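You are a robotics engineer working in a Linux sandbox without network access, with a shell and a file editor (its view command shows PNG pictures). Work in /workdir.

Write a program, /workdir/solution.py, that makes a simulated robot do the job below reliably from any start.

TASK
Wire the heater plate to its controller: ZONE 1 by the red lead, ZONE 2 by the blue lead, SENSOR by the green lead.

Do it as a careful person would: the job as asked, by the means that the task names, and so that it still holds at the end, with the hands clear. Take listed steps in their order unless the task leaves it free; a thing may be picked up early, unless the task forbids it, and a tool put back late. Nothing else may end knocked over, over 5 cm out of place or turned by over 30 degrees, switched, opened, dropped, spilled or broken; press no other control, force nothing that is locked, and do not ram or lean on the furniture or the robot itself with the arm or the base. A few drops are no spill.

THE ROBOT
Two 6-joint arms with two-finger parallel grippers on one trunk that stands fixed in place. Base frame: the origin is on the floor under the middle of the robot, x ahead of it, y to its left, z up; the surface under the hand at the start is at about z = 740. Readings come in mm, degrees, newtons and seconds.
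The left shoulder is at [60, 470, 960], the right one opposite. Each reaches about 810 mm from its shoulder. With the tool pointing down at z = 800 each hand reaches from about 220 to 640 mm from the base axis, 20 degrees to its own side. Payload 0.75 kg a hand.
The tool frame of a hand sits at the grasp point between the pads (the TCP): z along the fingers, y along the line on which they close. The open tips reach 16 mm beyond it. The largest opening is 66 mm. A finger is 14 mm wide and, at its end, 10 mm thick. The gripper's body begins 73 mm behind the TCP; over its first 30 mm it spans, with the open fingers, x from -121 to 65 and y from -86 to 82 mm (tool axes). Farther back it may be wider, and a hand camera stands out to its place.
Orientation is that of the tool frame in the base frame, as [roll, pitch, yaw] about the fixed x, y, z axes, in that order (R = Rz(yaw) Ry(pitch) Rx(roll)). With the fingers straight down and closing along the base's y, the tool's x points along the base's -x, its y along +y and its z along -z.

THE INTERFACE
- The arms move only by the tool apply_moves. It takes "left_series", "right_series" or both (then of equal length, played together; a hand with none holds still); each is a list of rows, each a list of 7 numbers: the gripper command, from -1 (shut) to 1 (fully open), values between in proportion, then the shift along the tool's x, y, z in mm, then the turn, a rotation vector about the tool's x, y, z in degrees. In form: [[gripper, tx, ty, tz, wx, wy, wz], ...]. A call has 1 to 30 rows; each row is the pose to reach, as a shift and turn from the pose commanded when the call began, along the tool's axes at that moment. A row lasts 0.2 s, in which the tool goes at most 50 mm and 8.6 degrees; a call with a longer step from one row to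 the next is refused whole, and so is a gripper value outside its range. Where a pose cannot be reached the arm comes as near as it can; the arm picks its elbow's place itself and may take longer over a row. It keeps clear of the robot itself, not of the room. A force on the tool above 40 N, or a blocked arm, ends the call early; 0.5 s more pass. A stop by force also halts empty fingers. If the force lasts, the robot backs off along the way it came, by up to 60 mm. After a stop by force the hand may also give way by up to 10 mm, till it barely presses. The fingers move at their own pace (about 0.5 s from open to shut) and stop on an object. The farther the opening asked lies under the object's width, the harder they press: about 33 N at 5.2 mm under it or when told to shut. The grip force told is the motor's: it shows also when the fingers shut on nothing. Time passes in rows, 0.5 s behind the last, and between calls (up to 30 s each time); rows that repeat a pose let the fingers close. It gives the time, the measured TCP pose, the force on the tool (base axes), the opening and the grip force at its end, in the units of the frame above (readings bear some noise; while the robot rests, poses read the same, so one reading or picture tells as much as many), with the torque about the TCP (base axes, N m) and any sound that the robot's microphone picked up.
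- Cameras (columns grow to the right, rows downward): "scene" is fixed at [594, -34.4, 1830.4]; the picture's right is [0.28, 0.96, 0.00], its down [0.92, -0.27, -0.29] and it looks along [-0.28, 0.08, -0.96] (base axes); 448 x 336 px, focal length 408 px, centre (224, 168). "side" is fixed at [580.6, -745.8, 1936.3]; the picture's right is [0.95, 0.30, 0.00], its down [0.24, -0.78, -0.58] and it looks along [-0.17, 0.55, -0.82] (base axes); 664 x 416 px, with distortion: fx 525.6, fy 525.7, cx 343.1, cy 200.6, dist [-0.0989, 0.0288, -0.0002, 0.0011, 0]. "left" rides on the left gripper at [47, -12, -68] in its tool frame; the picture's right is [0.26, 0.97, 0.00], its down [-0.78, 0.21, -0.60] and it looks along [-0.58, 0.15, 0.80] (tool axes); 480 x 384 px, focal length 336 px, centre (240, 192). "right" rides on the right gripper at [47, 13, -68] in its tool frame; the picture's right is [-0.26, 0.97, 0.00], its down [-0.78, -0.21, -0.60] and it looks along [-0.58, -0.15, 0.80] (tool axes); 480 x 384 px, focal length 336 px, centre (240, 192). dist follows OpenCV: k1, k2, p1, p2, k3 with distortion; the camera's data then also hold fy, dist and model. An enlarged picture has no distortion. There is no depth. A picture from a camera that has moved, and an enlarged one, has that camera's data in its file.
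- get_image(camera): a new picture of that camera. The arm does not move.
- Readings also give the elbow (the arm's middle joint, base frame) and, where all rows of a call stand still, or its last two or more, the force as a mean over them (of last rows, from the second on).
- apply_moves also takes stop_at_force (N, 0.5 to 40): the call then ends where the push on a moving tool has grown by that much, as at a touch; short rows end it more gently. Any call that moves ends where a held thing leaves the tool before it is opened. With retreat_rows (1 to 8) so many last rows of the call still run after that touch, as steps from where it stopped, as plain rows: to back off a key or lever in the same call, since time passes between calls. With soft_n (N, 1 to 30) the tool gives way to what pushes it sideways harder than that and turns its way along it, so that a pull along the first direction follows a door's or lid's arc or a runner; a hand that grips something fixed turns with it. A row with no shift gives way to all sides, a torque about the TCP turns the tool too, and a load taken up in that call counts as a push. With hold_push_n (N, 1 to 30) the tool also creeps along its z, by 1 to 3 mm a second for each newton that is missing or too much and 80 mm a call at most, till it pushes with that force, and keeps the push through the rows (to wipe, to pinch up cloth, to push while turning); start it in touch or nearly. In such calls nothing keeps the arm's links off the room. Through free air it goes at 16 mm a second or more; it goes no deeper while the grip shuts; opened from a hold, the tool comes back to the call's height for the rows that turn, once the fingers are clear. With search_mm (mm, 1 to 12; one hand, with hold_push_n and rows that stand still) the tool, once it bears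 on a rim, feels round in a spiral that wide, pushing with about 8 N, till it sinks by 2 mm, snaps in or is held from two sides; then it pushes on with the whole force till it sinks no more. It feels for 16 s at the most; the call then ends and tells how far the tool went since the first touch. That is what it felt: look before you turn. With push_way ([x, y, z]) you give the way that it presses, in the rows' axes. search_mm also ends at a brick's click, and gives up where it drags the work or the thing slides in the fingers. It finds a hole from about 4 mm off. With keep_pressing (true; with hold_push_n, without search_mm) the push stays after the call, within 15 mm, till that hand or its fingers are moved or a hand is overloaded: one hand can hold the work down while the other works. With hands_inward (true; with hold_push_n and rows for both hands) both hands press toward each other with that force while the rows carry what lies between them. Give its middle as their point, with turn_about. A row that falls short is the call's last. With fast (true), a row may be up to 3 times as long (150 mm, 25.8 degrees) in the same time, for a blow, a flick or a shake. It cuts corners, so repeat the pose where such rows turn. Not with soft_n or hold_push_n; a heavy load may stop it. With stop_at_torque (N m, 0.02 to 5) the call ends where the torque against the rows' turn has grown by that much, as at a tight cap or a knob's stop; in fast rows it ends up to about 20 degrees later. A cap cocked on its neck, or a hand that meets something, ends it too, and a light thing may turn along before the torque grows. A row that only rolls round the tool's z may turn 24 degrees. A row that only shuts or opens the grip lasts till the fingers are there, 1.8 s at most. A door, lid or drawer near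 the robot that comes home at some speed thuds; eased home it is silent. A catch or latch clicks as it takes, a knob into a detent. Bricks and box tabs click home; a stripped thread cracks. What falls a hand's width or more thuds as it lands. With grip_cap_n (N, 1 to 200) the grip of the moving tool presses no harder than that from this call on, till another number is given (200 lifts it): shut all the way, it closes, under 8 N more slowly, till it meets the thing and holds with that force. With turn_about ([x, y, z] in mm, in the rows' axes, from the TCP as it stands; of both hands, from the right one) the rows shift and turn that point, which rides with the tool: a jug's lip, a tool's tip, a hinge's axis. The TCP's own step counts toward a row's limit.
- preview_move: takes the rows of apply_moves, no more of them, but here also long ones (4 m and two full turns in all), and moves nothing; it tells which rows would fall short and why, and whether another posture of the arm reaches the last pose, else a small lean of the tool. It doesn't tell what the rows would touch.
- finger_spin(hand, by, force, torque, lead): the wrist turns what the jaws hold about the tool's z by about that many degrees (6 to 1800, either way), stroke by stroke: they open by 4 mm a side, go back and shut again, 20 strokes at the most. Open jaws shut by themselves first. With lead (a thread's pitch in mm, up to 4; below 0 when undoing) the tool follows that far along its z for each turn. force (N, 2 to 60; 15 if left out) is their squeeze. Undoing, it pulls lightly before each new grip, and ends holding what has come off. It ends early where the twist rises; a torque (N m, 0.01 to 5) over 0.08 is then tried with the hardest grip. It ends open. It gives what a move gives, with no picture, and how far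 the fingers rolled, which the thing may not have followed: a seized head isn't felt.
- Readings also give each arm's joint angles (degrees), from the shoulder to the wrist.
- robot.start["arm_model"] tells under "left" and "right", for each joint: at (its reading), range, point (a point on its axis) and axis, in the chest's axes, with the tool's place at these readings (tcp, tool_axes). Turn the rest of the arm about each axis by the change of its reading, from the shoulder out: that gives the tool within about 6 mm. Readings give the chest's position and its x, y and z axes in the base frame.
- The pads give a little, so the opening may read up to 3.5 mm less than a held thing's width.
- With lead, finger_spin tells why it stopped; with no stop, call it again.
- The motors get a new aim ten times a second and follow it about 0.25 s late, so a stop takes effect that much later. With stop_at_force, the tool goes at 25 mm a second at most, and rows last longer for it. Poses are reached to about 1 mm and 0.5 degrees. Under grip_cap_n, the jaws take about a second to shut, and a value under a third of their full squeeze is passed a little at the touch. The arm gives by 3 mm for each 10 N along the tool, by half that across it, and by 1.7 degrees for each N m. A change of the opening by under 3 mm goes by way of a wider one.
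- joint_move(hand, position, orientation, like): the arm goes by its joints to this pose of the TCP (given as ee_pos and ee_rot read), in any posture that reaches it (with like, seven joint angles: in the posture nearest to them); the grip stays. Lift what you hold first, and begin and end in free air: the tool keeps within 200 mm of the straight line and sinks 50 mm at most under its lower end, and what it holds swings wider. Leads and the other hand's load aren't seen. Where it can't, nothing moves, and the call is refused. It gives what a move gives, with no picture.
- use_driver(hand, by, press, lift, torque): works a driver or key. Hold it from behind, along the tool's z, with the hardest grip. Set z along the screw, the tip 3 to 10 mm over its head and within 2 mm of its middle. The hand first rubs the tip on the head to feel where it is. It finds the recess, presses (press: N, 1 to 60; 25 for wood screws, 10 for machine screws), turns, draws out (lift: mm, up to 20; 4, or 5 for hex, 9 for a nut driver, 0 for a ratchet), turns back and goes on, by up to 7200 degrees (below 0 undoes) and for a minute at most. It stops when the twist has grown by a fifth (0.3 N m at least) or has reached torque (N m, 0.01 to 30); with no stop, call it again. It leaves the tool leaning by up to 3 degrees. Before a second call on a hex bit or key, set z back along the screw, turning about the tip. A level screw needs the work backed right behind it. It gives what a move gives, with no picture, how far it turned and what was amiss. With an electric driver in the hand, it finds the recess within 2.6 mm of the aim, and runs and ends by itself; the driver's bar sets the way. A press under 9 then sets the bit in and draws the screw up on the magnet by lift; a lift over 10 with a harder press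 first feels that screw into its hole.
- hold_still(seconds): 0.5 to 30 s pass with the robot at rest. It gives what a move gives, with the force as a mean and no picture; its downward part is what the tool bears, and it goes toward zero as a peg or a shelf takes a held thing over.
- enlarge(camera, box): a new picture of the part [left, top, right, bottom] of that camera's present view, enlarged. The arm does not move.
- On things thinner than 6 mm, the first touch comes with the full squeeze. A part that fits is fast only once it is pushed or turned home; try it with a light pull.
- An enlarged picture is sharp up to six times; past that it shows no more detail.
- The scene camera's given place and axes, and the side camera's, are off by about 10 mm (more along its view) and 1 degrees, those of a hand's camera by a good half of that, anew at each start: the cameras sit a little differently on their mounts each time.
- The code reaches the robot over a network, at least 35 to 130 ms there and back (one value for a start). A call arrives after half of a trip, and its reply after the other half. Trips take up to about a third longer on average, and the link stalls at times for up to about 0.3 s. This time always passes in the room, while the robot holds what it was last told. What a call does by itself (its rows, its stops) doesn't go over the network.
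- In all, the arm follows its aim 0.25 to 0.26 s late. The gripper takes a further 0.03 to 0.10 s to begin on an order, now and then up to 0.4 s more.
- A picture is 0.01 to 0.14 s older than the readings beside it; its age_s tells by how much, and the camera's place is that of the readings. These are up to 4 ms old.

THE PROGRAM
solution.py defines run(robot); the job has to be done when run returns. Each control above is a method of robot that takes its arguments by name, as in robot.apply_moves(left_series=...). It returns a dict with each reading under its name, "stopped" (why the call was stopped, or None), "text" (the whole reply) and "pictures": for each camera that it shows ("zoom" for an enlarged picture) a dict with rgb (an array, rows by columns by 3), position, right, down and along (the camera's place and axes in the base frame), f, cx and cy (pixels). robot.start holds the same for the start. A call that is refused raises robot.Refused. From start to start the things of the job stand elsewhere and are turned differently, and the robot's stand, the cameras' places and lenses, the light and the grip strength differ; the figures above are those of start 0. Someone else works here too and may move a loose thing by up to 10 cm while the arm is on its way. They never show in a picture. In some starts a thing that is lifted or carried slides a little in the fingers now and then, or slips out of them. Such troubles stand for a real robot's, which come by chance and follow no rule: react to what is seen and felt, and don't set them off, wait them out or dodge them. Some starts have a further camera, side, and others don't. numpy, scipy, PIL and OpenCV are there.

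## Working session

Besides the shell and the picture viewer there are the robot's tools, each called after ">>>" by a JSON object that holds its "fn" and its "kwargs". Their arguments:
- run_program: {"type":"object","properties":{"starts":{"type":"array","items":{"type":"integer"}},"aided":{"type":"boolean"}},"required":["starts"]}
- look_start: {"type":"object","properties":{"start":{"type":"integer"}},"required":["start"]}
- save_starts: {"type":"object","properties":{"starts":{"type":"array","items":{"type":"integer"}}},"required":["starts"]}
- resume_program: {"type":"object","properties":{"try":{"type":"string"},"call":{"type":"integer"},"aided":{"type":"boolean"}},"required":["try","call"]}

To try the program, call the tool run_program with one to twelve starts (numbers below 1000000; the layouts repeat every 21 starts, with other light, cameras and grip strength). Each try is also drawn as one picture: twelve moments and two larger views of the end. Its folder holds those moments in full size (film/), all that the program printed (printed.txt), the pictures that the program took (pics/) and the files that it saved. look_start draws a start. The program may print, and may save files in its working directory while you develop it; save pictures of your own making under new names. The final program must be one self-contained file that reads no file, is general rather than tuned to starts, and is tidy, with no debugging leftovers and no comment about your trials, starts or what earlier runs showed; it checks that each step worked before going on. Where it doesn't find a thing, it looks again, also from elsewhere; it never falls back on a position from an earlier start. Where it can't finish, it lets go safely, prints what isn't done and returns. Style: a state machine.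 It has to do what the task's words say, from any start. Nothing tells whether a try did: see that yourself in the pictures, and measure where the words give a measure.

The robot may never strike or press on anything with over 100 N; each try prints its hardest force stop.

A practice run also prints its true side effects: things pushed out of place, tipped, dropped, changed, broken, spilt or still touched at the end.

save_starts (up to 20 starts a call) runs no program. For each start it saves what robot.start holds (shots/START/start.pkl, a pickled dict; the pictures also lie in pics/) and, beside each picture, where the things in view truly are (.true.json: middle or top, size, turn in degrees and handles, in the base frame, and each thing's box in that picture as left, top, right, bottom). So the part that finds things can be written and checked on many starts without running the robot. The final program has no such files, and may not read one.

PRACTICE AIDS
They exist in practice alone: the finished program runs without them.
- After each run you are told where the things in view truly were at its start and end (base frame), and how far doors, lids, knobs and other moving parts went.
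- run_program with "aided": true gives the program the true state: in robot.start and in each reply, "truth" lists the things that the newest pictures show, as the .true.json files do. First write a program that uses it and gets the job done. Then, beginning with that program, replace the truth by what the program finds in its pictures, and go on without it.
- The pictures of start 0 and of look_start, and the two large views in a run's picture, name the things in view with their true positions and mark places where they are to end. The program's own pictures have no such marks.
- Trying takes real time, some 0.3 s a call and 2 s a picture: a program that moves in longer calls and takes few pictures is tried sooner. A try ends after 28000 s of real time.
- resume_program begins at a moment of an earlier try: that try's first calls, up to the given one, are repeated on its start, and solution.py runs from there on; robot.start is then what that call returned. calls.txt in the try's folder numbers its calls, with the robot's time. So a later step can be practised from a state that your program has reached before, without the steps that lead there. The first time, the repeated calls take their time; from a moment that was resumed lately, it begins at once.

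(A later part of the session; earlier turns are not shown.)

>>> {"fn": "run_program", "kwargs": {"starts": [22,26,28,29,30,31,32,33,34,35,37,39], "aided": true}}

```text
start 22: the program ran to its end; ended at 409 s after 290 calls; force stops 0; side effects: none; picture: runs/022_start22/film.png
truly, at the start (base frame, mm): red lead middle [510.0, 40.0, 744.0]; red plug middle [591.0, 303.0, 749.0], turned -49.0 degrees; red plug middle [506.0, -236.0, 749.0], turned -149.0 degrees; blue lead middle [328.0, 44.0, 744.0]; blue plug middle [399.0, 310.0, 749.0], turned -47.0 degrees; blue plug middle [335.0, -232.0, 749.0], turned -147.0 degrees; green lead middle [237.0, -39.0, 744.0]; green plug middle [270.0, 235.0, 749.0], turned -39.0 degrees; green plug middle [282.0, -311.0, 749.0], turned -139.0 degrees; heat controller middle [630.0, 124.0, 805.0], turned -94.0 degrees
truly, at the end (base frame, mm): red lead middle [468.0, -24.0, 762.0]; red plug middle [543.0, 192.0, 785.0], turned -93.0 degrees; red plug middle [564.0, -257.0, 785.0], turned -104.0 degrees; blue lead middle [427.0, -4.0, 764.0]; blue plug middle [538.0, 131.0, 785.0], turned -94.0 degrees; blue plug middle [592.0, -136.0, 785.0], turned -103.0 degrees; green lead middle [417.0, -60.0, 764.0]; green plug middle [533.0, 69.0, 785.0], turned -94.0 degrees; green plug middle [578.0, -196.0, 784.0], turned -103.0 degrees
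pics 93 {'hover': 7, 'grip': 7, 'set_down': 1, 'push': 6, 'inspect': 1}

start 26: the program ran to its end; ended at 739 s after 453 calls; force stops 3, the hardest at 40 N; side effects: none; picture: runs/022_start26/film.png
truly, at the start (base frame, mm): red lead middle [307.0, 210.0, 744.0]; red plug middle [287.0, 485.0, 749.0], turned -28.0 degrees; red plug middle [404.0, -48.0, 749.0], turned -128.0 degrees; blue lead middle [393.0, 0.0, 744.0]; blue plug middle [466.0, 266.0, 749.0], turned -47.0 degrees; blue plug middle [398.0, -275.0, 749.0], turned -147.0 degrees; green lead middle [258.0, 117.0, 744.0]; green plug middle [317.0, 386.0, 750.0], turned -44.0 degrees; green plug middle [279.0, -158.0, 749.0], turned -144.0 degrees; heat controller middle [629.0, 289.0, 805.0], turned -71.0 degrees
truly, at the end (base frame, mm): red lead middle [415.0, 138.0, 764.0]; red plug middle [522.0, 317.0, 785.0], turned -70.0 degrees; red plug middle [544.0, -64.0, 785.0], turned -121.0 degrees; blue lead middle [442.0, 16.0, 754.0]; blue plug middle [543.0, 259.0, 785.0], turned -70.0 degrees; blue plug middle [434.0, -262.0, 749.0], turned -155.0 degrees; green lead middle [427.0, 94.0, 765.0]; green plug middle [564.0, 200.0, 785.0], turned -71.0 degrees; green plug middle [576.0, -12.0, 785.0], turned -119.0 degrees; heat controller middle [629.0, 289.0, 805.0], turned -71.0 degrees
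Not done: the blue lead isn't in ZONE 2 of the heater plate.
pics 142 {'hover': 6, 'grip': 6, 'set_down': 1, 'push': 7, 'recover': 2, 'find_lead': 6, 'draw': 3, 'inspect': 1}

start 28: the program ran to its end; ended at 419 s after 294 calls; force stops 0; side effects: none; picture: runs/022_start28/film.png
truly, at the start (base frame, mm): red lead middle [435.0, 39.0, 744.0]; red plug middle [452.0, 314.0, 749.0], turned -35.0 degrees; red plug middle [496.0, -229.0, 749.0], turned -135.0 degrees; blue lead middle [270.0, 154.0, 744.0]; blue plug middle [313.0, 427.0, 749.0], turned -38.0 degrees; blue plug middle [305.0, -115.0, 749.0], turned -136.0 degrees; green lead middle [292.0, 16.0, 745.0]; green plug middle [293.0, 292.0, 749.0], turned -28.0 degrees; green plug middle [343.0, -249.0, 749.0], turned -132.0 degrees; heater plate middle [589.0, -48.0, 781.0], turned -84.0 degrees; heat controller middle [616.0, 227.0, 805.0], turned -112.0 degrees
truly, at the end (base frame, mm): red lead middle [441.0, 109.0, 772.0]; red plug middle [554.0, 318.0, 785.0], turned -111.0 degrees; red plug middle [470.0, -122.0, 785.0], turned -87.0 degrees; blue lead middle [363.0, 154.0, 763.0]; blue plug middle [531.0, 261.0, 785.0], turned -111.0 degrees; blue plug middle [457.0, 0.0, 785.0], turned -84.0 degrees; green lead middle [353.0, 88.0, 765.0]; green plug middle [508.0, 203.0, 785.0], turned -112.0 degrees; green plug middle [464.0, -61.0, 785.0], turned -84.0 degrees; heat controller middle [616.0, 227.0, 805.0], turned -112.0 degrees
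pics 95 {'hover': 7, 'grip': 7, 'set_down': 1, 'push': 6, 'inspect': 1}

start 29: the program ran to its end; ended at 582 s after 408 calls; force stops 0; side effects: none; picture: runs/022_start29/film.png
truly, at the start (base frame, mm): red lead middle [490.0, 57.0, 744.0]; red plug middle [577.0, 319.0, 749.0], turned -50.0 degrees; red plug middle [481.0, -218.0, 749.0], turned -150.0 degrees; blue lead middle [344.0, 20.0, 744.0]; blue plug middle [373.0, 295.0, 749.0], turned -36.0 degrees; blue plug middle [402.0, -250.0, 749.0], turned -136.0 degrees; green lead middle [319.0, -134.0, 744.0]; green plug middle [313.0, 144.0, 749.0], turned -27.0 degrees; green plug middle [413.0, -392.0, 749.0], turned -129.0 degrees
truly, at the end (base frame, mm): red lead middle [428.0, -95.0, 761.0]; red plug middle [531.0, 124.0, 785.0], turned -70.0 degrees; red plug middle [547.0, -273.0, 785.0], turned -84.0 degrees; blue lead middle [399.0, -61.0, 764.0]; blue plug middle [552.0, 65.0, 785.0], turned -71.0 degrees; blue plug middle [534.0, -150.0, 785.0], turned -83.0 degrees; green lead middle [414.0, -121.0, 767.0]; green plug middle [574.0, 7.0, 785.0], turned -69.0 degrees; green plug middle [540.0, -212.0, 784.0], turned -84.0 degrees
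pics 130 {'hover': 9, 'grip': 9, 'set_down': 2, 'push': 10, 'recover': 2, 'inspect': 1}

start 30: the program ran to its end; ended at 626 s after 437 calls; force stops 0; side effects: none; picture: runs/022_start30/film.png
truly, at the start (base frame, mm): red lead middle [449.0, -63.0, 745.0]; red plug middle [452.0, 217.0, 749.0], turned -31.0 degrees; red plug middle [533.0, -321.0, 749.0], turned -131.0 degrees; blue lead middle [337.0, -50.0, 744.0]; blue plug middle [376.0, 223.0, 749.0], turned -40.0 degrees; blue plug middle [377.0, -323.0, 749.0], turned -140.0 degrees; green lead middle [234.0, -28.0, 744.0]; green plug middle [267.0, 245.0, 749.0], turned -39.0 degrees; green plug middle [279.0, -300.0, 749.0], turned -139.0 degrees; heat controller middle [585.0, 116.0, 805.0], turned -80.0 degrees; heater plate middle [578.0, -148.0, 781.0], turned -92.0 degrees
truly, at the end (base frame, mm): red lead middle [347.0, -33.0, 764.0]; red plug middle [485.0, 161.0, 785.0], turned -80.0 degrees; red plug middle [449.0, -205.0, 784.0], turned -92.0 degrees; blue lead middle [327.0, 8.0, 762.0]; blue plug middle [495.0, 100.0, 785.0], turned -81.0 degrees; blue plug middle [453.0, -81.0, 785.0], turned -92.0 degrees; green lead middle [333.0, -43.0, 767.0]; green plug middle [506.0, 39.0, 785.0], turned -80.0 degrees; green plug middle [452.0, -143.0, 785.0], turned -92.0 degrees; heater plate middle [578.0, -148.0, 781.0], turned -92.0 degrees; heat controller middle [585.0, 116.0, 805.0], turned -80.0 degrees
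pics 140 {'hover': 13, 'grip': 12, 'set_down': 4, 'push': 6, 'recover': 4, 'inspect': 1}

start 31: the program ran to its end; ended at 445 s after 311 calls; force stops 0; side effects: none; picture: runs/022_start31/film.png
truly, at the start (base frame, mm): red lead middle [446.0, -90.0, 744.0]; red plug middle [456.0, 185.0, 749.0], turned -34.0 degrees; red plug middle [514.0, -358.0, 749.0], turned -134.0 degrees; blue lead middle [316.0, 108.0, 744.0]; blue plug middle [372.0, 378.0, 749.0], turned -44.0 degrees; blue plug middle [339.0, -166.0, 749.0], turned -143.0 degrees; green lead middle [261.0, -73.0, 744.0]; green plug middle [283.0, 202.0, 749.0], turned -36.0 degrees; green plug middle [317.0, -342.0, 749.0], turned -136.0 degrees; heat controller middle [607.0, 166.0, 805.0], turned -87.0 degrees
truly, at the end (base frame, mm): red lead middle [372.0, 43.0, 760.0]; red plug middle [512.0, 223.0, 785.0], turned -88.0 degrees; red plug middle [472.0, -138.0, 785.0], turned -90.0 degrees; blue lead middle [347.0, 80.0, 764.0]; blue plug middle [515.0, 160.0, 785.0], turned -86.0 degrees; blue plug middle [473.0, -14.0, 785.0], turned -90.0 degrees; green lead middle [349.0, 15.0, 765.0]; green plug middle [520.0, 98.0, 785.0], turned -87.0 degrees; green plug middle [472.0, -76.0, 784.0], turned -90.0 degrees; heat controller middle [607.0, 166.0, 805.0], turned -87.0 degrees
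pics 106 {'hover': 7, 'grip': 7, 'set_down': 1, 'push': 6, 'inspect': 1}

start 32: the program ran to its end; ended at 408 s after 278 calls; force stops 0; side effects: none; picture: runs/022_start32/film.png
truly, at the start (base frame, mm): red lead middle [439.0, 131.0, 743.0]; red plug middle [464.0, 403.0, 749.0], turned -42.0 degrees; red plug middle [446.0, -143.0, 749.0], turned -142.0 degrees; blue lead middle [387.0, 50.0, 744.0]; blue plug middle [427.0, 323.0, 750.0], turned -40.0 degrees; blue plug middle [427.0, -223.0, 749.0], turned -140.0 degrees; green lead middle [305.0, 96.0, 744.0]; green plug middle [346.0, 368.0, 749.0], turned -40.0 degrees; green plug middle [342.0, -177.0, 749.0], turned -140.0 degrees
truly, at the end (base frame, mm): red lead middle [484.0, 56.0, 759.0]; red plug middle [528.0, 289.0, 785.0], turned -84.0 degrees; red plug middle [620.0, -148.0, 785.0], turned -93.0 degrees; blue lead middle [445.0, 76.0, 763.0]; blue plug middle [535.0, 227.0, 785.0], turned -83.0 degrees; blue plug middle [627.0, -24.0, 785.0], turned -93.0 degrees; green lead middle [445.0, 20.0, 763.0]; green plug middle [543.0, 166.0, 785.0], turned -83.0 degrees; green plug middle [623.0, -86.0, 785.0], turned -93.0 degrees; heat controller middle [626.0, 238.0, 805.0], turned -83.0 degrees
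pics 87 {'hover': 6, 'grip': 6, 'push': 7, 'inspect': 1}

start 33: the program ran to its end; ended at 463 s after 308 calls; force stops 0; side effects: none; picture: runs/022_start33/film.png
truly, at the start (base frame, mm): red lead middle [480.0, 221.0, 743.0]; red plug middle [530.0, 492.0, 749.0], turned -44.0 degrees; red plug middle [495.0, -53.0, 749.0], turned -144.0 degrees; blue lead middle [468.0, 134.0, 748.0]; blue plug middle [475.0, 414.0, 750.0], turned -32.0 degrees; blue plug middle [547.0, -127.0, 749.0], turned -132.0 degrees; green lead middle [301.0, 95.0, 744.0]; green plug middle [340.0, 368.0, 749.0], turned -40.0 degrees; green plug middle [340.0, -178.0, 749.0], turned -140.0 degrees; heat controller middle [635.0, 307.0, 805.0], turned -73.0 degrees
truly, at the end (base frame, mm): red lead middle [460.0, 113.0, 759.0]; red plug middle [529.0, 339.0, 785.0], turned -73.0 degrees; red plug middle [595.0, -87.0, 785.0], turned -100.0 degrees; blue lead middle [445.0, 123.0, 763.0]; blue plug middle [548.0, 280.0, 785.0], turned -73.0 degrees; blue plug middle [616.0, 35.0, 784.0], turned -99.0 degrees; green lead middle [445.0, 80.0, 764.0]; green plug middle [566.0, 221.0, 785.0], turned -73.0 degrees; green plug middle [606.0, -26.0, 785.0], turned -100.0 degrees; heat controller middle [635.0, 307.0, 805.0], turned -73.0 degrees
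pics 102 {'hover': 7, 'grip': 7, 'set_down': 1, 'push': 6, 'inspect': 1}

start 34: the program ran to its end; ended at 363 s after 262 calls; force stops 0; side effects: none; picture: runs/022_start34/film.png
truly, at the start (base frame, mm): red lead middle [367.0, 154.0, 744.0]; red plug middle [430.0, 423.0, 749.0], turned -45.0 degrees; red plug middle [382.0, -121.0, 749.0], turned -145.0 degrees; blue lead middle [262.0, 184.0, 744.0]; blue plug middle [287.0, 458.0, 749.0], turned -37.0 degrees; blue plug middle [315.0, -87.0, 749.0], turned -137.0 degrees; green lead middle [248.0, 108.0, 744.0]; green plug middle [294.0, 379.0, 750.0], turned -42.0 degrees; green plug middle [281.0, -166.0, 749.0], turned -141.0 degrees; heater plate middle [658.0, -62.0, 781.0], turned -64.0 degrees; heat controller middle [615.0, 217.0, 805.0], turned -87.0 degrees
truly, at the end (base frame, mm): red lead middle [476.0, 36.0, 768.0]; red plug middle [520.0, 273.0, 785.0], turned -84.0 degrees; red plug middle [571.0, -172.0, 785.0], turned -66.0 degrees; blue lead middle [396.0, 36.0, 761.0]; blue plug middle [523.0, 212.0, 785.0], turned -87.0 degrees; blue plug middle [517.0, -62.0, 785.0], turned -64.0 degrees; green lead middle [402.0, -1.0, 763.0]; green plug middle [527.0, 150.0, 785.0], turned -88.0 degrees; green plug middle [544.0, -118.0, 784.0], turned -62.0 degrees; heat controller middle [615.0, 217.0, 805.0], turned -87.0 degrees
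pics 83 {'hover': 6, 'grip': 6, 'push': 6, 'inspect': 1}

start 35: the program ran to its end; ended at 747 s after 407 calls; force stops 0; side effects: none; picture: runs/022_start35/film.png
truly, at the start (base frame, mm): red lead middle [366.0, 174.0, 746.0]; red plug middle [337.0, 447.0, 749.0], turned -29.0 degrees; red plug middle [442.0, -89.0, 749.0], turned -129.0 degrees; blue lead middle [337.0, 100.0, 744.0]; blue plug middle [377.0, 373.0, 749.0], turned -40.0 degrees; blue plug middle [377.0, -173.0, 749.0], turned -140.0 degrees; green lead middle [248.0, 104.0, 744.0]; green plug middle [307.0, 373.0, 749.0], turned -44.0 degrees; green plug middle [268.0, -171.0, 749.0], turned -144.0 degrees; heat controller middle [618.0, 251.0, 805.0], turned -107.0 degrees; heater plate middle [701.0, -34.0, 781.0], turned -109.0 degrees
truly, at the end (base frame, mm): red lead middle [444.0, 157.0, 764.0]; red plug middle [548.0, 337.0, 784.0], turned -107.0 degrees; red plug middle [561.0, -52.0, 786.0], turned -110.0 degrees; blue lead middle [390.0, 101.0, 752.0]; blue plug middle [531.0, 277.0, 785.0], turned -107.0 degrees; blue plug middle [410.0, -163.0, 749.0], turned -142.0 degrees; green lead middle [408.0, 126.0, 763.0]; green plug middle [512.0, 218.0, 785.0], turned -107.0 degrees; green plug middle [581.0, 6.0, 785.0], turned -108.0 degrees; heat controller middle [618.0, 251.0, 805.0], turned -107.0 degrees
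Not done: the blue lead isn't in ZONE 2 of the heater plate.
pics 130 {'hover': 5, 'grip': 5, 'push': 6, 'find_lead': 6, 'draw': 5, 'inspect': 1}

start 37: the program ran to its end; ended at 462 s after 312 calls; force stops 0; side effects: none; picture: runs/022_start37/film.png
truly, at the start (base frame, mm): red lead middle [388.0, 0.0, 744.0]; red plug middle [412.0, 274.0, 749.0], turned -37.0 degrees; red plug middle [442.0, -271.0, 749.0], turned -137.0 degrees; blue lead middle [456.0, -140.0, 747.0]; blue plug middle [481.0, 135.0, 749.0], turned -37.0 degrees; blue plug middle [507.0, -411.0, 749.0], turned -137.0 degrees; green lead middle [280.0, -46.0, 744.0]; green plug middle [341.0, 222.0, 749.0], turned -45.0 degrees; green plug middle [297.0, -321.0, 749.0], turned -145.0 degrees; heat controller middle [620.0, 78.0, 805.0], turned -90.0 degrees
truly, at the end (base frame, mm): red lead middle [431.0, -73.0, 766.0]; red plug middle [528.0, 140.0, 785.0], turned -90.0 degrees; red plug middle [529.0, -274.0, 785.0], turned -81.0 degrees; blue lead middle [380.0, -47.0, 767.0]; blue plug middle [529.0, 78.0, 785.0], turned 89.0 degrees; blue plug middle [509.0, -152.0, 785.0], turned -80.0 degrees; green lead middle [382.0, -103.0, 762.0]; green plug middle [528.0, 16.0, 785.0], turned -91.0 degrees; green plug middle [519.0, -213.0, 785.0], turned -80.0 degrees; heater plate middle [644.0, -193.0, 781.0], turned -81.0 degrees
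pics 99 {'hover': 7, 'grip': 7, 'set_down': 1, 'push': 7, 'inspect': 1}

start 39: the program ran to its end; ended at 500 s after 345 calls; force stops 0; side effects: none; picture: runs/022_start39/film.png
truly, at the start (base frame, mm): red lead middle [367.0, 127.0, 744.0]; red plug middle [446.0, 391.0, 749.0], turned -49.0 degrees; red plug middle [366.0, -149.0, 749.0], turned -149.0 degrees; blue lead middle [397.0, -72.0, 744.0]; blue plug middle [441.0, 200.0, 749.0], turned -41.0 degrees; blue plug middle [432.0, -345.0, 749.0], turned -141.0 degrees; green lead middle [243.0, -11.0, 744.0]; green plug middle [299.0, 259.0, 749.0], turned -44.0 degrees; green plug middle [265.0, -286.0, 749.0], turned -144.0 degrees
truly, at the end (base frame, mm): red lead middle [472.0, 28.0, 762.0]; red plug middle [560.0, 226.0, 785.0], turned -108.0 degrees; red plug middle [544.0, -204.0, 785.0], turned -97.0 degrees; blue lead middle [474.0, 111.0, 769.0]; blue plug middle [540.0, 167.0, 785.0], turned -106.0 degrees; blue plug middle [558.0, -81.0, 785.0], turned -97.0 degrees; green lead middle [398.0, -5.0, 762.0]; green plug middle [520.0, 109.0, 785.0], turned -108.0 degrees; green plug middle [551.0, -143.0, 785.0], turned -97.0 degrees
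pics 110 {'hover': 10, 'grip': 9, 'set_down': 3, 'push': 6, 'inspect': 1}
```

```bash
cd /workdir/dev; python3 an.py 022
```

```text
022_start22 
  [red C #12] h(L 16 0 -12 180) SET_DOWN@17 h(L 28 0 0 0) push snap 
  [red H #28] h(R 28 0 0 0) push snap 
  [blue C #43] h(L 28 0 0 0) push snap 
  [blue H #53] h(R 22 0 0 0) push snap 
  [green C #69] h(L 22 0 12 0) push snap 
  [green H #82] h(R 16 0 -12 0) push snap
022_start26 
  [blue C ASIDE #12] h(L 28 0 0 0) SET_DOWN@17 
  [red C #22] h(L 22 0 12 0) push snap 
  [red H #32] h(R 28 16 0 0) push push push snap 
  [blue H #55] FIND_LEAD@54 F40:pinch RECOVER@54 FIND_LEAD@64 DRAW@64 FIND_LEAD@74 F40:pinch RECOVER@74 FIND_LEAD@84 DRAW@84 FIND_LEAD@94 DRAW@94 FIND_LEAD@104 
  [blue C #105] h(L 28 0 0 0) wedge@106 push snap 
  [green H #119] h(R 22 0 0 0) push snap 
  [green C #129] h(L 28 0 0 0) W20.5 F40:grip W33.9 push snap socket?inspect@140 socket?inspect@141 socket?inspect@142
022_start28 
  [red H #13] h(R 28 -16 0 180) SET_DOWN@18 h(R 16 0 0 0) push snap 
  [red C #29] h(L 34 0 0 0) push snap 
  [blue C #45] h(L 22 0 0 0) push snap 
  [blue H #55] h(R 22 0 0 0) push snap 
  [green H #70] h(R 28 0 0 0) push snap 
  [green C #82] h(L 16 0 0 0) push snap
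022_start29 
  [blue H ASIDE #12] h(R 22 0 0 0) SET_DOWN@17 
  [red C #22] h(L 28 -16 0 0) push snap 
  [red H #34] h(R 22 0 0 0) push snap 
  [blue C #51] h(L 34 0 0 0) push snap 
  [blue H #61] h(R 16 0 0 0) push snap 
  [green H #75] h(R 28 0 0 0) push snap 
  [green C #86] h(L 28 0 0 0) push push push push SET_DOWN@108 h(L 22 0 0 0) held?grip@114 RECOVER@114 SLIP:recover RECOVER@114 h(L 34 0 12 0) push snap
022_start30 
  [red H #12] h(R 16 0 12 180) SET_DOWN@17 h(R 22 0 0 0) 
  [blue H ASIDE #20] h(R 34 0 0 0) SET_DOWN@25 
  [red C #30] h(L 22 16 0 180) SET_DOWN@35 h(L 28 0 0 0) push snap 
  [red H #48] h(R 22 0 0 0) SET_DOWN@53 h(R 22 0 0 0) held?grip@60 RECOVER@60 SLIP:recover RECOVER@60 h(R 22 0 0 0) push snap 
  [blue H #80] h(R 28 0 0 0) push snap 
  [blue C #90] h(L 28 0 0 0) held?grip@95 RECOVER@95 SLIP:recover RECOVER@95 h(L 28 0 0 0) push snap 
  [green C #115] h(L 22 0 12 0) push snap 
  [green H #126] h(R 16 0 0 0) push snap
022_start31 
  [blue H ASIDE #12] h(R 22 0 0 0) SET_DOWN@17 
  [red H #22] h(R 28 0 0 0) push snap 
  [red C #33] h(L 40 0 0 0) push snap 
  [blue H #50] h(R 28 0 0 0) push snap 
  [blue C #63] h(L 28 0 0 0) push snap 
  [green H #80] h(R 22 0 0 0) push snap 
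  [green C #93] h(L 16 0 0 0) push snap
022_start32 
  [red C #12] h(L 34 0 0 0) push snap 
  [red H #22] h(R 28 0 0 0) push push snap 
  [blue H #39] h(R 40 0 0 0) push snap 
  [blue C #51] h(L 28 0 0 0) push snap 
  [green C #65] h(L 28 0 0 0) push snap 
  [green H #75] h(R 28 0 0 0) push snap
022_start33 
  [blue H ASIDE #15] h(R 28 16 0 0) SET_DOWN@20 
  [red C #25] h(L 16 0 -12 0) push snap 
  [red H #35] h(R 34 0 0 0) push snap 
  [blue H #52] h(L 34 0 0 0) push snap 
  [blue C #63] h(L 40 16 0 0) push snap 
  [green C #80] h(L 28 0 0 0) push snap 
  [green H #90] h(R 28 0 0 0) push snap
022_start34 
  [red C #12] h(L 22 0 0 0) push snap 
  [red H #22] h(R 28 0 0 0) push snap 
  [blue C #36] h(L 22 0 12 0) push snap 
  [blue H #47] h(R 22 0 0 0) push snap 
  [green C #61] h(L 22 0 0 0) push snap 
  [green H #72] h(R 28 0 -12 0) push snap
022_start35 
  [red C #12] h(L 22 0 0 0) push snap 
  [red H #24] h(R 28 0 0 0) push snap 
  [blue H #38] FIND_LEAD@37 DRAW@37 FIND_LEAD@47 DRAW@47 FIND_LEAD@57 DRAW@57 FIND_LEAD@67 DRAW@67 FIND_LEAD@77 DRAW@77 FIND_LEAD@87 
  [blue C #88] h(L 22 0 0 0) push snap 
  [green C #99] h(L 22 0 0 0) push snap 
  [green H #109] h(R 22 0 -12 0) push push snap socket?inspect@128 socket?inspect@129 socket?inspect@130
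022_start37 
  [blue C ASIDE #12] h(L 34 -16 0 0) SET_DOWN@17 
  [red C #22] h(L 28 0 0 0) push push snap 
  [red H #35] h(R 22 0 0 0) push snap 
  [blue H #50] h(R 22 16 0 0) push snap 
  [blue C #61] h(R 40 -16 0 0) push snap 
  [green C #76] h(L 28 0 0 0) push snap 
  [green H #86] h(R 16 0 0 0) push snap
022_start39 
  [blue C ASIDE #12] h(L 22 0 0 0) SET_DOWN@17 
  [red C #22] h(L 28 0 0 0) push snap 
  [red H #33] h(R 22 0 0 0) 
  [blue H ASIDE #35] h(R 22 0 0 0) SET_DOWN@40 
  [red H #45] h(R 28 0 0 0) push snap 
  [blue H #59] h(R 28 0 0 0) push snap 
  [blue C #69] h(L 28 0 0 0) push snap 
  [green C #83] h(L 22 0 0 0) push snap 
  [green H #93] h(R 10 0 -12 0) SET_DOWN@98 h(R 28 0 0 0) push snap
```

```bash
cd /workdir/dev; cat ../runs/022_start35/log.txt | sed -E 's/ +/ /g; s/\[ /[/g' | grep -v -E "^ off|held" | cut -c1-200 | sed -n 1,140p
```

```text
CALIBRATE 0s call 0
 mount [41.8 -14.3 -59. ] [-0.2 -0.1 -0.1] 0.89
 mount [53.8 14.8 -68. ] [-0.2 -0.2 -0.1] 0.99
READ_FACES 12s call 2
 #0 face True 207/210 [551. 274.7 784.5] -17.1 err [-0.1 -0.1 1.1] [-0.3 0.1 0.2] [0. -0.1 -0.1 -1.1 0.2 -0.5]
 #1 face True 264/283 [597.5 11.8 784.5] -17.4 err [0.6 -0.2 0.1] [-0.3 0.6 0.2] [-0.2 -0. -0. 2.8 -0.2 0.7]
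MEASURE_JOINTS 25s call 7
 #2 face True 277/288 [595.5 12.2 784.5] -17.6 err [-0.5 -1.3 3.2] [-0.3 0. 0.2] [-0.3 -0.2 -0.2 3.8 0. -0. ]
 #3 face True 284/288 [595.3 12.3 784.5] -17.6 err [-0.1 -2.3 3.9] [-0.4 0.1 0.3] [-0.3 -0.2 -0.2 3.9 0. -0.1]
 #4 face True 215/230 [549.6 277.2 784.5] -16.6 err [1.7 -2.8 1.7] [-0.1 -0.2 0.6] [-0.8 -0.2 -0.2 4. 0.3 0. ]
 #5 face True 211/240 [549.3 277.7 784.5] -16.4 err [-1.1 0.3 2.8] [-0.4 -0.1 0. ] [0. -0.1 0. -1.5 0.5 0.4]
 #6 face True 209/240 [549.8 277.2 784.5] -16.5 err [-0.7 3.1 4. ] [-0.6 0.2 0. ] [-0. -0.1 -0. -1.5 0.4 0.3]
 #7 face True 282/282 [600.2 6.2 784.5] -18.4 err [-0.5 3. 2. ] [-0.2 0.2 -0. ] [0.1 -0. -0.1 -1.6 0.5 0.6]
SURVEY 62s call 20
 #8 loose {}
 #9 loose {'r': [(343, 466, 61)], 'b': [(386, 390, 50)], 'g': [(316, 389, 46)]}
 mount [41.9 -14.6 -58.9] [-0.2 -0.1 -0.1] 0.91
 #10 loose {'r': [(456, -100, -38)], 'b': [(389, -187, -50)], 'g': [(279, -186, -53)]}
 #11 loose {'g': [(277, -183, -53), (260, -159, 126)]}
 mount [54. 14.5 -68. ] [-0.1 -0.1 -0.1] 1.0
CHOOSE 83s call 29
PLAN 83s call 29 red controller 
LOCATE 83s call 29
 #12 loose {'r': [(342, 468, 61)], 'b': [(386, 392, 50)]}
PLAN 90s call 32 red controller 
HOVER 90s call 32 left [22 0 0 0] None
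 #13 plug True [337.7 459.2 747.6] y61.6 t1.7 miss [-63.6 -2.8 90. ] T[337. 447. 749.] y61 t0
DESCEND 94s call 35
 #14 plug True [336.3 455. 750.9] y61.7 t-0.0 miss [-4.8 1.9 31.2] T[337. 447. 749.] y61 t0
 #15 plug True [336.5 455. 751.3] y61.8 t-0.2 miss [-0.4 0.6 11.7] T[337. 447. 749.] y61 t0
 #16 plug True [336.4 455.2 751.4] y61.6 t0.4 miss [-0. -0.1 0.7] T[337. 447. 749.] y61 t0
GRIP 100s call 42
 width 17.5
CARRY 103s call 45
 #18 face True 97/108 [549.4 277.6 784.5] -16.4 err [0.4 1.8 1.8] [-0.1 0.1 0.2] [0.1 -0. -0.1 -1.6 0.5 0.6]
ALIGN 107s call 47 0 D399 [14.5 15.8 109. 3.3 34.5 -3.6]
 #19 face True 31/31 [549.7 277.5 784.5] -16.4 err [-0.4 1.5 0.9] [-0.1 0. 0.2] [0.1 0. -0.1 -1.7 0.5 0.6] off [-20.7 -0.4 -0.1]
 #20 face True 31/31 [549.6 277.5 784.5] -16.3 err [-0.7 1.4 0.7] [-0.2 0. 0.1] [0.1 0.1 -0.1 -1.6 0.5 0.6] off [-5.4 1. -1. ]
 #21 face True 38/39 [549.6 277.5 784.5] -16.3 err [-0.8 1.4 0.3] [-0.3 0. 0.1] [0.1 0.1 -0.1 -1.6 0.5 0.6] off [-5.5 -1.3 0.2]
 #22 face True 31/38 [549.6 277.5 784.5] -16.3 err [-0.3 1.6 1.2] [-0.3 0. 0.1] [0.1 0.1 -0.1 -1.6 0.5 0.6] off [-5.3 -0.1 0.6]
PUSH 117s call 55
 heard snap 
RELEASE 124s call 63
VERIFY 127s call 65
 #23 face True 75/83 [549.7 277.5 784.5] -16.3 err [0.5 1.8 1.7] [-0.4 0.1 0.1] [0.1 0.1 -0.2 -1.6 0.5 0.6]
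 #23 socket red True [-0.5 0. -1. ] q0.71 T[548. 337. 784.] y-17 t3
CHOOSE 127s call 66
PLAN 127s call 66 red heater plate 
LOCATE 127s call 66
 #24 loose {'r': [(457, -89, -26)]}
PLAN 134s call 69 red heater plate 
HOVER 134s call 69 right [28 0 0 0] None
 #25 plug True [446.9 -83.3 749.4] y-26.4 t-0.0 miss [-71.9 -2.9 78.4] T[441. -81. 749.] y-27 t0
DESCEND 138s call 72
 #26 plug True [443.8 -81.9 750.7] y-26.3 t0.7 miss [-8. -0.5 32.6] T[441. -81. 749.] y-27 t0
 #27 plug True [444. -81.7 751.1] y-26.4 t0.5 miss [1.7 0.5 12.8] T[441. -81. 749.] y-27 t0
 #28 plug True [444.1 -82.1 751.3] y-26.4 t0.4 miss [-1.2 2.2 2.3] T[441. -81. 749.] y-27 t0
GRIP 144s call 79
 width 17.3
CARRY 146s call 82
 #30 face True 177/180 [600.6 5.2 784.5] -18.5 err [1.9 -1.3 1.8] [-0.2 -0.1 0.7] [-0.8 -0.2 -0.2 4. 0.2 0. ]
ALIGN 149s call 84 28 D480 [48. 34.5 86.6 -38. 27.4 99. ]
 #31 face True 157/160 [600.6 5.3 784.5] -18.5 err [2.1 -0.9 0.7] [-0.1 -0. 0.8] [-0.8 -0.1 -0.2 4. 0.2 0. ] off [-21.2 0.8 -1.4]
 #32 face True 145/151 [600.7 5.2 784.5] -18.4 err [2. -1.2 0. ] [-0.2 0.1 0.8] [-0.8 -0.1 -0.2 3.8 0.3 0. ] off [-5.2 0.9 -0.2]
PUSH 155s call 88
 heard snap 
RELEASE 162s call 97
VERIFY 165s call 99
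 #33 face True 114/128 [601.2 5.5 784.5] -18.4 err [2.9 -1.5 2.2] [-0.1 -0. 0.9] [-0.8 0. -0.3 3.8 0.2 -0. ]
 #33 socket red True [0.1 0.1 0.2] q0.75 T[561. -52. 786.] y-21 t-2
SURVEY 165s call 100
 #34 loose {'b': [(390, -186, -50)], 'g': [(281, -185, -54)]}
 #35 loose {'g': [(279, -182, -54), (262, -159, 125)]}
 #36 loose {}
 #37 loose {'b': [(388, 392, 50)], 'g': [(319, 391, 46)]}
CHOOSE 183s call 111
PLAN 183s call 111 blue heater plate 
FIND_LEAD 183s call 111
PINCH 198s call 120
 haul blue right [28 0 0 0] [356. -142.7 749.5] y113.7 t0.0 [77.3 -16.7 10.4] opening 65.6 tool [278.9 -122.6 1093.2]
 pinched 4.1 [-6.2, -4.3, 6.1] [332.8, -121.5, 752.2] time_s: 231.8 | left_ee_pos: [296.5, 370.1, 995.7] | left_ee_rot: [-176.9, 0.1, 179.9] | left_wrist_force: [-0.7, 0.9, 0.4] | left_mean force: [-1
DRAW 233s call 130
 haul blue right [28 0 0 0] [356. -142.7 749.5] y113.7 t0.0 [77.3 -16.7 10.4] opening 4.1 tool [343.1 -120.8 788.2]
SURVEY 239s call 133
 #44 loose {'b': [(462, -191, -45)], 'g': [(280, -185, -54)]}
 #45 loose {'g': [(280, -182, -54), (280, -182, -54)]}
 #46 loose {}
 #47 loose {'b': [(384, 383, 55)], 'g': [(319, 391, 46)]}
CHOOSE 258s call 143
PLAN 258s call 143 blue heater plate 
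FIND_LEAD 258s call 143
PINCH 273s call 152
 haul blue right [28 0 0 0] [419.7 -148.3 749.5] y113.6 t0.0 [-58.5 -40.6 10.4] opening 66.0 tool [279.7 -120.7 1096.8]
 pinched 4.3 [-1.2, -2.7, 8.8] [403.4, -141.7, 751.3] time_s: 313.9 | left_ee_pos: [299.0, 375.4, 993.2] | left_ee_rot: [-177.5, -0.6, 179.9] | left_wrist_force: [-1.8, 0.1, 0.5] | left_mean force: [-
DRAW 315s call 162
 haul blue right [28 0 0 0] [419.7 -148.3 749.5] y113.6 t0.0 [-58.5 -40.6 10.4] opening 4.3 tool [413. -139.4 787.4]
SURVEY 322s call 165
 #54 loose {'b': [(392, -224, -50)], 'g': [(281, -186, -54)]}
 #55 loose {'g': [(279, -182, -54), (262, -159, 125)]}
 #56 loose {}
 #57 loose {'b': [(381, 360, 58)], 'g': [(318, 391, 46)]}
CHOOSE 340s call 175
PLAN 340s call 175 blue heater plate 
FIND_LEAD 340s call 175
PINCH 354s call 184
 haul blue right [28 0 0 0] [359.7 -187.4 749.5] y117.4 t0.0 [78.4 -16.2 10.4] opening 66.1 tool [276.8 -122. 1092.4]
 pinched 4.0 [-7.3, -5.2, 8.9] [336.2, -162.5, 752.9] time_s: 398.2 | left_ee_pos: [294.4, 376.4, 993.9] | left_ee_rot: [-177.1, -0.4, -179.8] | left_wrist_force: [-1.0, -0.4, 0.4] | left_mean force: 
DRAW 399s call 194
 haul blue right [28 0 0 0] [359.7 -187.4 749.5] y117.4 t0.0 [78.4 -16.2 10.4] opening 4.0 tool [344.9 -162.2 786.7]
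SURVEY 406s call 197
 #64 loose {'b': [(463, -227, -44)], 'g': [(281, -185, -54)]}
 #65 loose {'g': [(280, -183, -54), (280, -183, -54)]}
 #66 loose {'b': [(381, 351, 58)]}
 #67 loose {'b': [(379, 347, 57)], 'g': [(318, 391, 46)]}
CHOOSE 424s call 207
PLAN 424s call 207 blue heater plate 
FIND_LEAD 424s call 207
PINCH 438s call 216
 haul blue right [28 0 0 0] [417.5 -180.8 749.5] y-48.1 t0.0 [-78. -10.4 10.4] opening 66.1 tool [278.1 -124.1 1091.2]
 pinched 4.5 [-3.5, -1.6, 7.4] [415.5, -172.3, 761.1] time_s: 467.2 | left_ee_pos: [299.2, 372.8, 997.3] | left_ee_rot: [-177.5, -0.4, 179.3] | left_wrist_force: [-2.3, 0.1, 0.9] | left_mean force: [-
DRAW 468s call 225
 haul blue right [28 0 0 0] [417.5 -180.8 749.5] y-48.1 t0.0 [-78. -10.4 10.4] opening 4.5 tool [414.4 -177.7 788.2]
SURVEY 475s call 228
 #74 loose {'b': [(395, -255, -40)], 'g': [(281, -185, -54)]}
 #75 loose {'g': [(280, -182, -54), (263, -159, 125)]}
 #76 loose {'b': [(380, 322, 61)]}
 #77 loose {'b': [(378, 317, 60)], 'g': [(318, 391, 46)]}
CHOOSE 490s call 238
PLAN 490s call 238 blue heater plate 
FIND_LEAD 490s call 238
PINCH 504s call 247
 haul blue right [28 0 0 0] [356.1 -225.8 749.5] y126.1 t0.0 [80.7 -14.7 10.4] opening 65.8 tool [279.3 -118.2 1081.7]
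 pinched 4.3 [-5.8, -4.3, 10.5] [331.0, -215.6, 753.9] time_s: 543.8 | left_ee_pos: [298.2, 375.2, 993.9] | left_ee_rot: [-177.2, -0.5, 179.8] | left_wrist_force: [-0.7, 0.7, 0.2] | left_mean force: [
DRAW 545s call 257
 haul blue right [28 0 0 0] [356.1 -225.8 749.5] y126.1 t0.0 [80.7 -14.7 10.4] opening 4.3 tool [341.7 -212.2 787.1]
SURVEY 551s call 260
 #84 loose {'b': [(456, -264, -41)], 'g': [(281, -185, -54)]}
 #85 loose {'g': [(280, -183, -54), (263, -159, 125)]}
 #86 loose {'b': [(378, 307, 54)]}
 #87 loose {'b': [(375, 303, 55)], 'g': [(318, 391, 46)]}
```

```bash
cd /workdir/dev; cat t31.py; cat pl2.py; grep -n "blue" ../runs/018_start14/log.txt | head; grep -A3 ALIGN ../runs/018_start14/log.txt | grep ALIGN; grep ALIGN ../runs/019_start26/log.txt;  grep ALIGN ../runs/017_start5/log.txt; grep ALIGN ../runs/022_start26/log.txt; grep face ../runs/022_start26/log.txt | sed -n '1,30p'
```

```text
from tl import *
import time
for f in ('arm','world','plan'): exec(compile(open(f'{f}.py').read(),f,'exec'))
class RB: pass
ims=[]
for run,s,ns,c,plug,seated in (('019_start22',22,(28,27),'red',level((588,249,LYING_Z),48),[(),('red',)]),('019_start22',22,(4,5,2,3),'red',level((607,305,LYING_Z),41),[(),()]),
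        ('019_start26',26,(84,83),'green',level((225,305,LYING_Z),97),[('red','blue'),('red','blue','green')]),('019_start26',26,(84,83),'green',None,[('red','blue'),('red','blue','green')])):
    r=RB(); r.start=pickle.load(open(f'/workdir/shots/{s}/start.pkl','rb')); r.start['arm_model']=MODEL0; link=Link(r)
    arms=[Arm(link,'left'),Arm(link,'right')]
    C=Device('c',None,(150,200,130)); H=Device('h',None,(220,230,84)); D=[C,H]
    C.sockets=dict(zip(('red','blue','green'),SOCKETS)); H.sockets=dict(zip(('blue','green','red'),SOCKETS)); C.seated,H.seated=map(set,seated)
    L=loadlog(run); pics={d['n']:d for k,h,d in L if k=='pic'}; pieces=[]; vs=[]
    for n in ns:
        a=pics[n]; v=View(a['picture'],Pose(*a['tool'])@Pose(*a['mount'])); v.hidden=finger_mask(v,Pose(*a['tool']),a['opening']); pieces+=find_lead_pieces(v,c); vs.append(v)
    C.pose,H.pose=[Pose(*f) for f in a['faces']]; LD=Leads(D); t=time.time()
    plug=plug or LD.hidden_end(c,pieces)
    ch=plan_haul(arms,D,pieces,functools.partial(LD.hauls,c,plug))
    print(len(pieces),plug.p,'%.1fs'%(time.time()-t),ch and (ch[0].name,ch[1].angles,ch[2].p,ch[2].yaw,ch[3].p))
    v=vs[0]; im=v.picture['rgb'].copy()
    if ch: q=v.project([ch[2].p,ch[3].p]).astype(int); cv2.arrowedLine(im,tuple(q[0].tolist()),tuple(q[1].tolist()),(255,255,0),2)
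    ims.append(im)
mont(ims,4,'v.png',list('abcd'))
from tl import *
PLAY = np.array([0.22, 1.0, 0.6, 0.25, 0.35, 0.25])
D=pickle.load(open('/workdir/dev/pl.pkl','rb'))
def radii(h,q):
    ch=CH[h]; carried=Pose(); pts=[]
    for point,axis,angle in zip(ch.points,ch.axes,q-ch.rest):
        pts.append(carried(point)); R=turn(axis*angle); carried=carried@Pose(R,point-R@point)
    tool=carried@ch.tool; u=unit((pts[4]-pts[1])*[1,1,0])
    return (pts[2]-pts[1])@u,(pts[4]-pts[1])@u,(tool((0,0,-110))-pts[1])@u
for d in D: d['r']=radii(d['h'],d['q'])
98:PLAN 141s call 100 blue heater plate 
100:PLAN 141s call 100 blue controller 
103:PLAN 148s call 102 blue controller 
139:  #45 socket blue True [-0.2 -0.1  0.5] q0.77 T[531. 277. 785.] y-17 t-1
141:SEARCH 186s call 137 blue heater plate 
146:PLAN 197s call 144 blue heater plate 
148:SEARCH 197s call 144 blue heater plate 
153:PLAN 208s call 150 blue heater plate 
156:PLAN 217s call 154 blue heater plate 
185:  #61 socket blue True [-1.8 -0.3  0.9] q0.68 T[601.  65. 785.] y-18 t1
ALIGN 64s call 35 0 D400 [ 13.7  15.9 109.2   3.8  34.3  -4.4]
ALIGN 104s call 70 28 D488 [ 48.2  35.   84.1 -34.2  30.3  94.1]
ALIGN 165s call 117 0 D401 [ 23.5  15.9 108.9  -2.3  34.5   8.4]
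ALIGN 235s call 169 28 D545 [ 52.9  50.   61.7 -51.9  54.8  53.7]
ALIGN 289s call 209 35 D516 [ 49.4  41.7  75.5 -35.   25.4  99.5]
ALIGN 306s call 225 35 D568 [ 48.8  60.4  54.1 -28.7  28.1  91.6]
ALIGN 316s call 235 35 D566 [ 48.8  60.1  55.2 -29.   27.4  92.8]
ALIGN 398s call 300 0 D407 [ 32.4  18.  106.4  -8.9  35.5  24.1]
ALIGN 62s call 33 0 D402 [ 27.2  16.9 107.2 -18.6  44.7  63.6]
ALIGN 98s call 66 35 D444 [ 50.   30.9  97.3 -60.3  24.  140. ]
ALIGN 111s call 79 35 D497 [ 48.2  46.6  81.6 -57.1  23.7 136.1]
ALIGN 198s call 144 -7 D524 [37.4 44.3 70.7  6.6 25.9  9.8]
ALIGN 260s call 193 -7 D426 [ 30.3  20.  101.4 -17.1  40.6  67.4]
ALIGN 319s call 239 35 D508 [ 48.4  39.4  79.3 -27.9  26.5 107.4]
ALIGN 118s call 65 0 D399 [ 28.2  17.5 107.6 -19.   44.7  64. ]
ALIGN 154s call 97 35 D445 [ 49.6  31.1  97.3 -60.6  23.7 139.7]
ALIGN 210s call 141 0 D527 [ 40.3  43.8  69.  -10.5  29.4  24.1]
ALIGN 247s call 174 0 D434 [ 35.9  23.5  98.9 -31.5  46.1  80.5]
ALIGN 305s call 219 -7 D520 [ 44.2  44.4  73.2 -12.6  18.2  33.4]
ALIGN 343s call 252 -14 D445 [ 32.7  25.   95.8 -13.5  36.4  69.6]
ALIGN 152s call 77 0 D417 [ 28.4  18.2 104.5 -20.6  46.7  66.9]
ALIGN 191s call 111 35 D448 [ 50.3  30.8  96.3 -57.2  26.2 136.9]
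ALIGN 210s call 130 35 D494 [ 48.1  46.2  82.9 -61.1  22.8 139.4]
ALIGN 222s call 143 35 D494 [ 48.1  46.5  83.  -62.1  22.8 140.5]
ALIGN 615s call 352 0 D438 [ 36.9  24.3  98.7 -33.3  45.8  83.9]
ALIGN 657s call 387 35 D506 [ 49.1  39.4  79.2 -34.   27.7 112.8]
ALIGN 703s call 425 -14 D443 [ 35.   25.9  97.5 -23.5  33.9  80.3]
  #0 face True 214/218 [558.6 281.1 784.5] 22.5 err [-0.5 -0.5  2.6] [-0.5 -0.2  0.3] [ 0.2 -0.2 -0.1 -2.1  0.9 -0.9]
  #1 face True 273/284 [591.6 -21.5 784.5] -29.9 err [-0.2  0.1  1.5] [ 0.2  0.1 -0.1] [ 0.1 -0.2 -0.1 -0.7  0.3 -0.4]
  #2 face True 288/288 [591.5 -22.7 784.5] -30.3 err [-1.2 -2.1  2.9] [ 0.1  0.4 -0. ] [ 0.1 -0.1 -0.1 -0.9  0.4  0.1]
  #3 face True 285/288 [591.4 -22.6 784.5] -30.4 err [-1.3 -1.9  3.1] [0.1 0.4 0. ] [ 0.1 -0.1 -0.1 -0.9  0.4  0.1]
  #4 face True 224/232 [557.8 269.  784.5] 19.9 err [0.7 0.1 0.2] [-0.5  0.3 -0.4] [ 0.4 -0.  -0.1 -1.3  0.5 -0.2]
  #5 face True 236/238 [559.2 268.2 784.5] 19.7 err [-2.1 -1.1  4. ] [-0.5 -0.   0.4] [ 0.8 -0.1  0.1 -2.5 -0.4 -2. ]
  #6 face True 204/231 [559.8 268.  784.5] 19.5 err [-2.9  0.7  4.3] [-0.5  0.4  0.2] [ 0.8 -0.1  0.  -2.7 -0.4 -1.9]
  #7 face True 282/282 [591.6 -18.4 784.5] -29.6 err [-1.8  1.2  2.4] [0.1 0.7 0.4] [ 0.8  0.   0.1 -3.  -0.4 -1.8]
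  #28 face True 111/114 [560.5 268.7 784.5] 19.4 err [-1.5 -0.4  3.4] [-0.2  0.3  0.7] [ 0.7  0.   0.1 -3.  -0.4 -1.8]
  #29 face True 47/52 [560.5 268.7 784.5] 19.4 err [-1.5  0.   3.2] [-0.2  0.3  0.7] [ 0.7  0.   0.1 -3.  -0.4 -1.8] off [-20.2   1.6  -1.3]
  #30 face True 52/52 [560.4 268.8 784.5] 19.4 err [-1.9 -0.1  2.6] [-0.2  0.1  0.7] [ 0.7  0.1  0.1 -3.  -0.4 -1.8] off [-5.2  0.1 -0.2]
  #31 face True 79/85 [560.7 268.6 784.5] 19.4 err [-1.6  0.   3.7] [-0.2  0.2  0.7] [ 0.7  0.1  0.  -3.  -0.4 -1.8]
  #38 face True 117/142 [592.1 -19.  784.5] -29.7 err [1.1 1.1 0.9] [-0.2  0.4 -0. ] [ 0.3 -0.  -0.1 -1.2  0.5 -0.2]
  #39 face True 153/154 [592.  -19.  784.5] -29.7 err [ 0.7  2.2 -0.2] [0.2 0.3 0. ] [ 0.3  0.  -0.2 -1.2  0.5 -0.2] off [-20.9   1.5  -1. ]
  #40 face True 122/130 [592.1 -19.  784.5] -29.7 err [ 0.9  2.  -0.6] [0.2 0.3 0.1] [ 0.3  0.  -0.2 -1.3  0.5 -0.3] off [-5.3  1.1  0.2]
  #41 face True 119/122 [592.1 -19.1 784.5] -29.7 err [1.2 2.  0. ] [0.2 0.3 0.2] [ 0.3  0.  -0.2 -1.3  0.6 -0.3] off [-4.6 -1.7 -0.5]
  #42 face True 123/127 [592.1 -19.1 784.5] -29.7 err [1.1 2.2 0.3] [0.2 0.3 0.2] [ 0.3  0.  -0.2 -1.3  0.6 -0.3] off [-5.   0.7  1.1]
  #43 face True 120/123 [592.  -19.1 784.5] -29.7 err [1.3 1.8 0.3] [0.2 0.3 0.2] [ 0.3  0.  -0.2 -1.2  0.6 -0.2] off [-5.6  0.5 -1. ]
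  #45 face True 126/130 [591.9 -19.2 784.5] -29.8 err [0.9 2.6 0.3] [0.2 0.4 0.2] [ 0.3  0.  -0.2 -1.2  0.6 -0.2] off [-6.   1.1  1.7]
  #46 face True 120/125 [591.8 -19.3 784.5] -29.8 err [1.2 1.6 0.8] [0.2 0.3 0.2] [ 0.3  0.  -0.2 -1.2  0.6 -0.2] off [-5.   0.3 -0.9]
  #48 face True 132/135 [591.8 -19.3 784.5] -29.8 err [1.  1.9 0.7] [0.2 0.3 0.2] [ 0.3  0.1 -0.2 -1.2  0.6 -0.2] off [-6.   2.3  1.6]
  #49 face True 122/128 [591.8 -19.3 784.5] -29.8 err [0.7 2.6 0.8] [0.2 0.4 0.1] [ 0.3  0.  -0.2 -1.1  0.6 -0.2] off [-5.3  0.   0.4]
  #50 face True 110/112 [591.8 -19.2 784.5] -29.8 err [0.8 2.  1. ] [0.2 0.3 0.2] [ 0.3  0.  -0.2 -1.2  0.6 -0.2]
  #114 face True 123/140 [560.9 268.1 784.5] 19.3 err [-1.9 -0.8  3.3] [-0.2  0.3  0.7] [ 0.8  0.2 -0.  -3.  -0.4 -1.8]
  #115 face True 50/51 [561.1 268.  784.5] 19.3 err [-2.  -0.6  2.4] [-0.2  0.2  0.8] [ 0.8  0.2 -0.1 -3.  -0.4 -1.8] off [-20.1   0.6  -0.8]
  #116 face True 58/63 [560.9 268.  784.5] 19.3 err [-1.4 -0.6  2.6] [-0.3  0.2  0.7] [ 0.8  0.2 -0.1 -3.  -0.5 -1.8] off [-6.  -1.2 -0.1]
  #117 face True 60/65 [560.8 268.  784.5] 19.3 err [-1.8 -1.   2.1] [-0.3  0.2  0.7] [ 0.8  0.2 -0.1 -3.  -0.5 -1.8] off [-4.4  0.   0.2]
  #118 face True 111/123 [560.9 267.9 784.5] 19.3 err [-1.9 -1.3  3.1] [-0.3  0.2  0.7] [ 0.8  0.2 -0.1 -3.  -0.5 -1.8]
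  #125 face True 143/162 [592.1 -19.2 784.5] -29.7 err [1.2 2.  1.9] [0.1 0.3 0.1] [ 0.3  0.  -0.1 -1.2  0.5 -0.3]
  #126 face True 107/107 [592.1 -19.3 784.5] -29.7 err [1.5 2.7 0.2] [0.1 0.4 0.1] [ 0.3  0.1 -0.1 -1.2  0.5 -0.3] off [-20.    1.7  -2.9]
```

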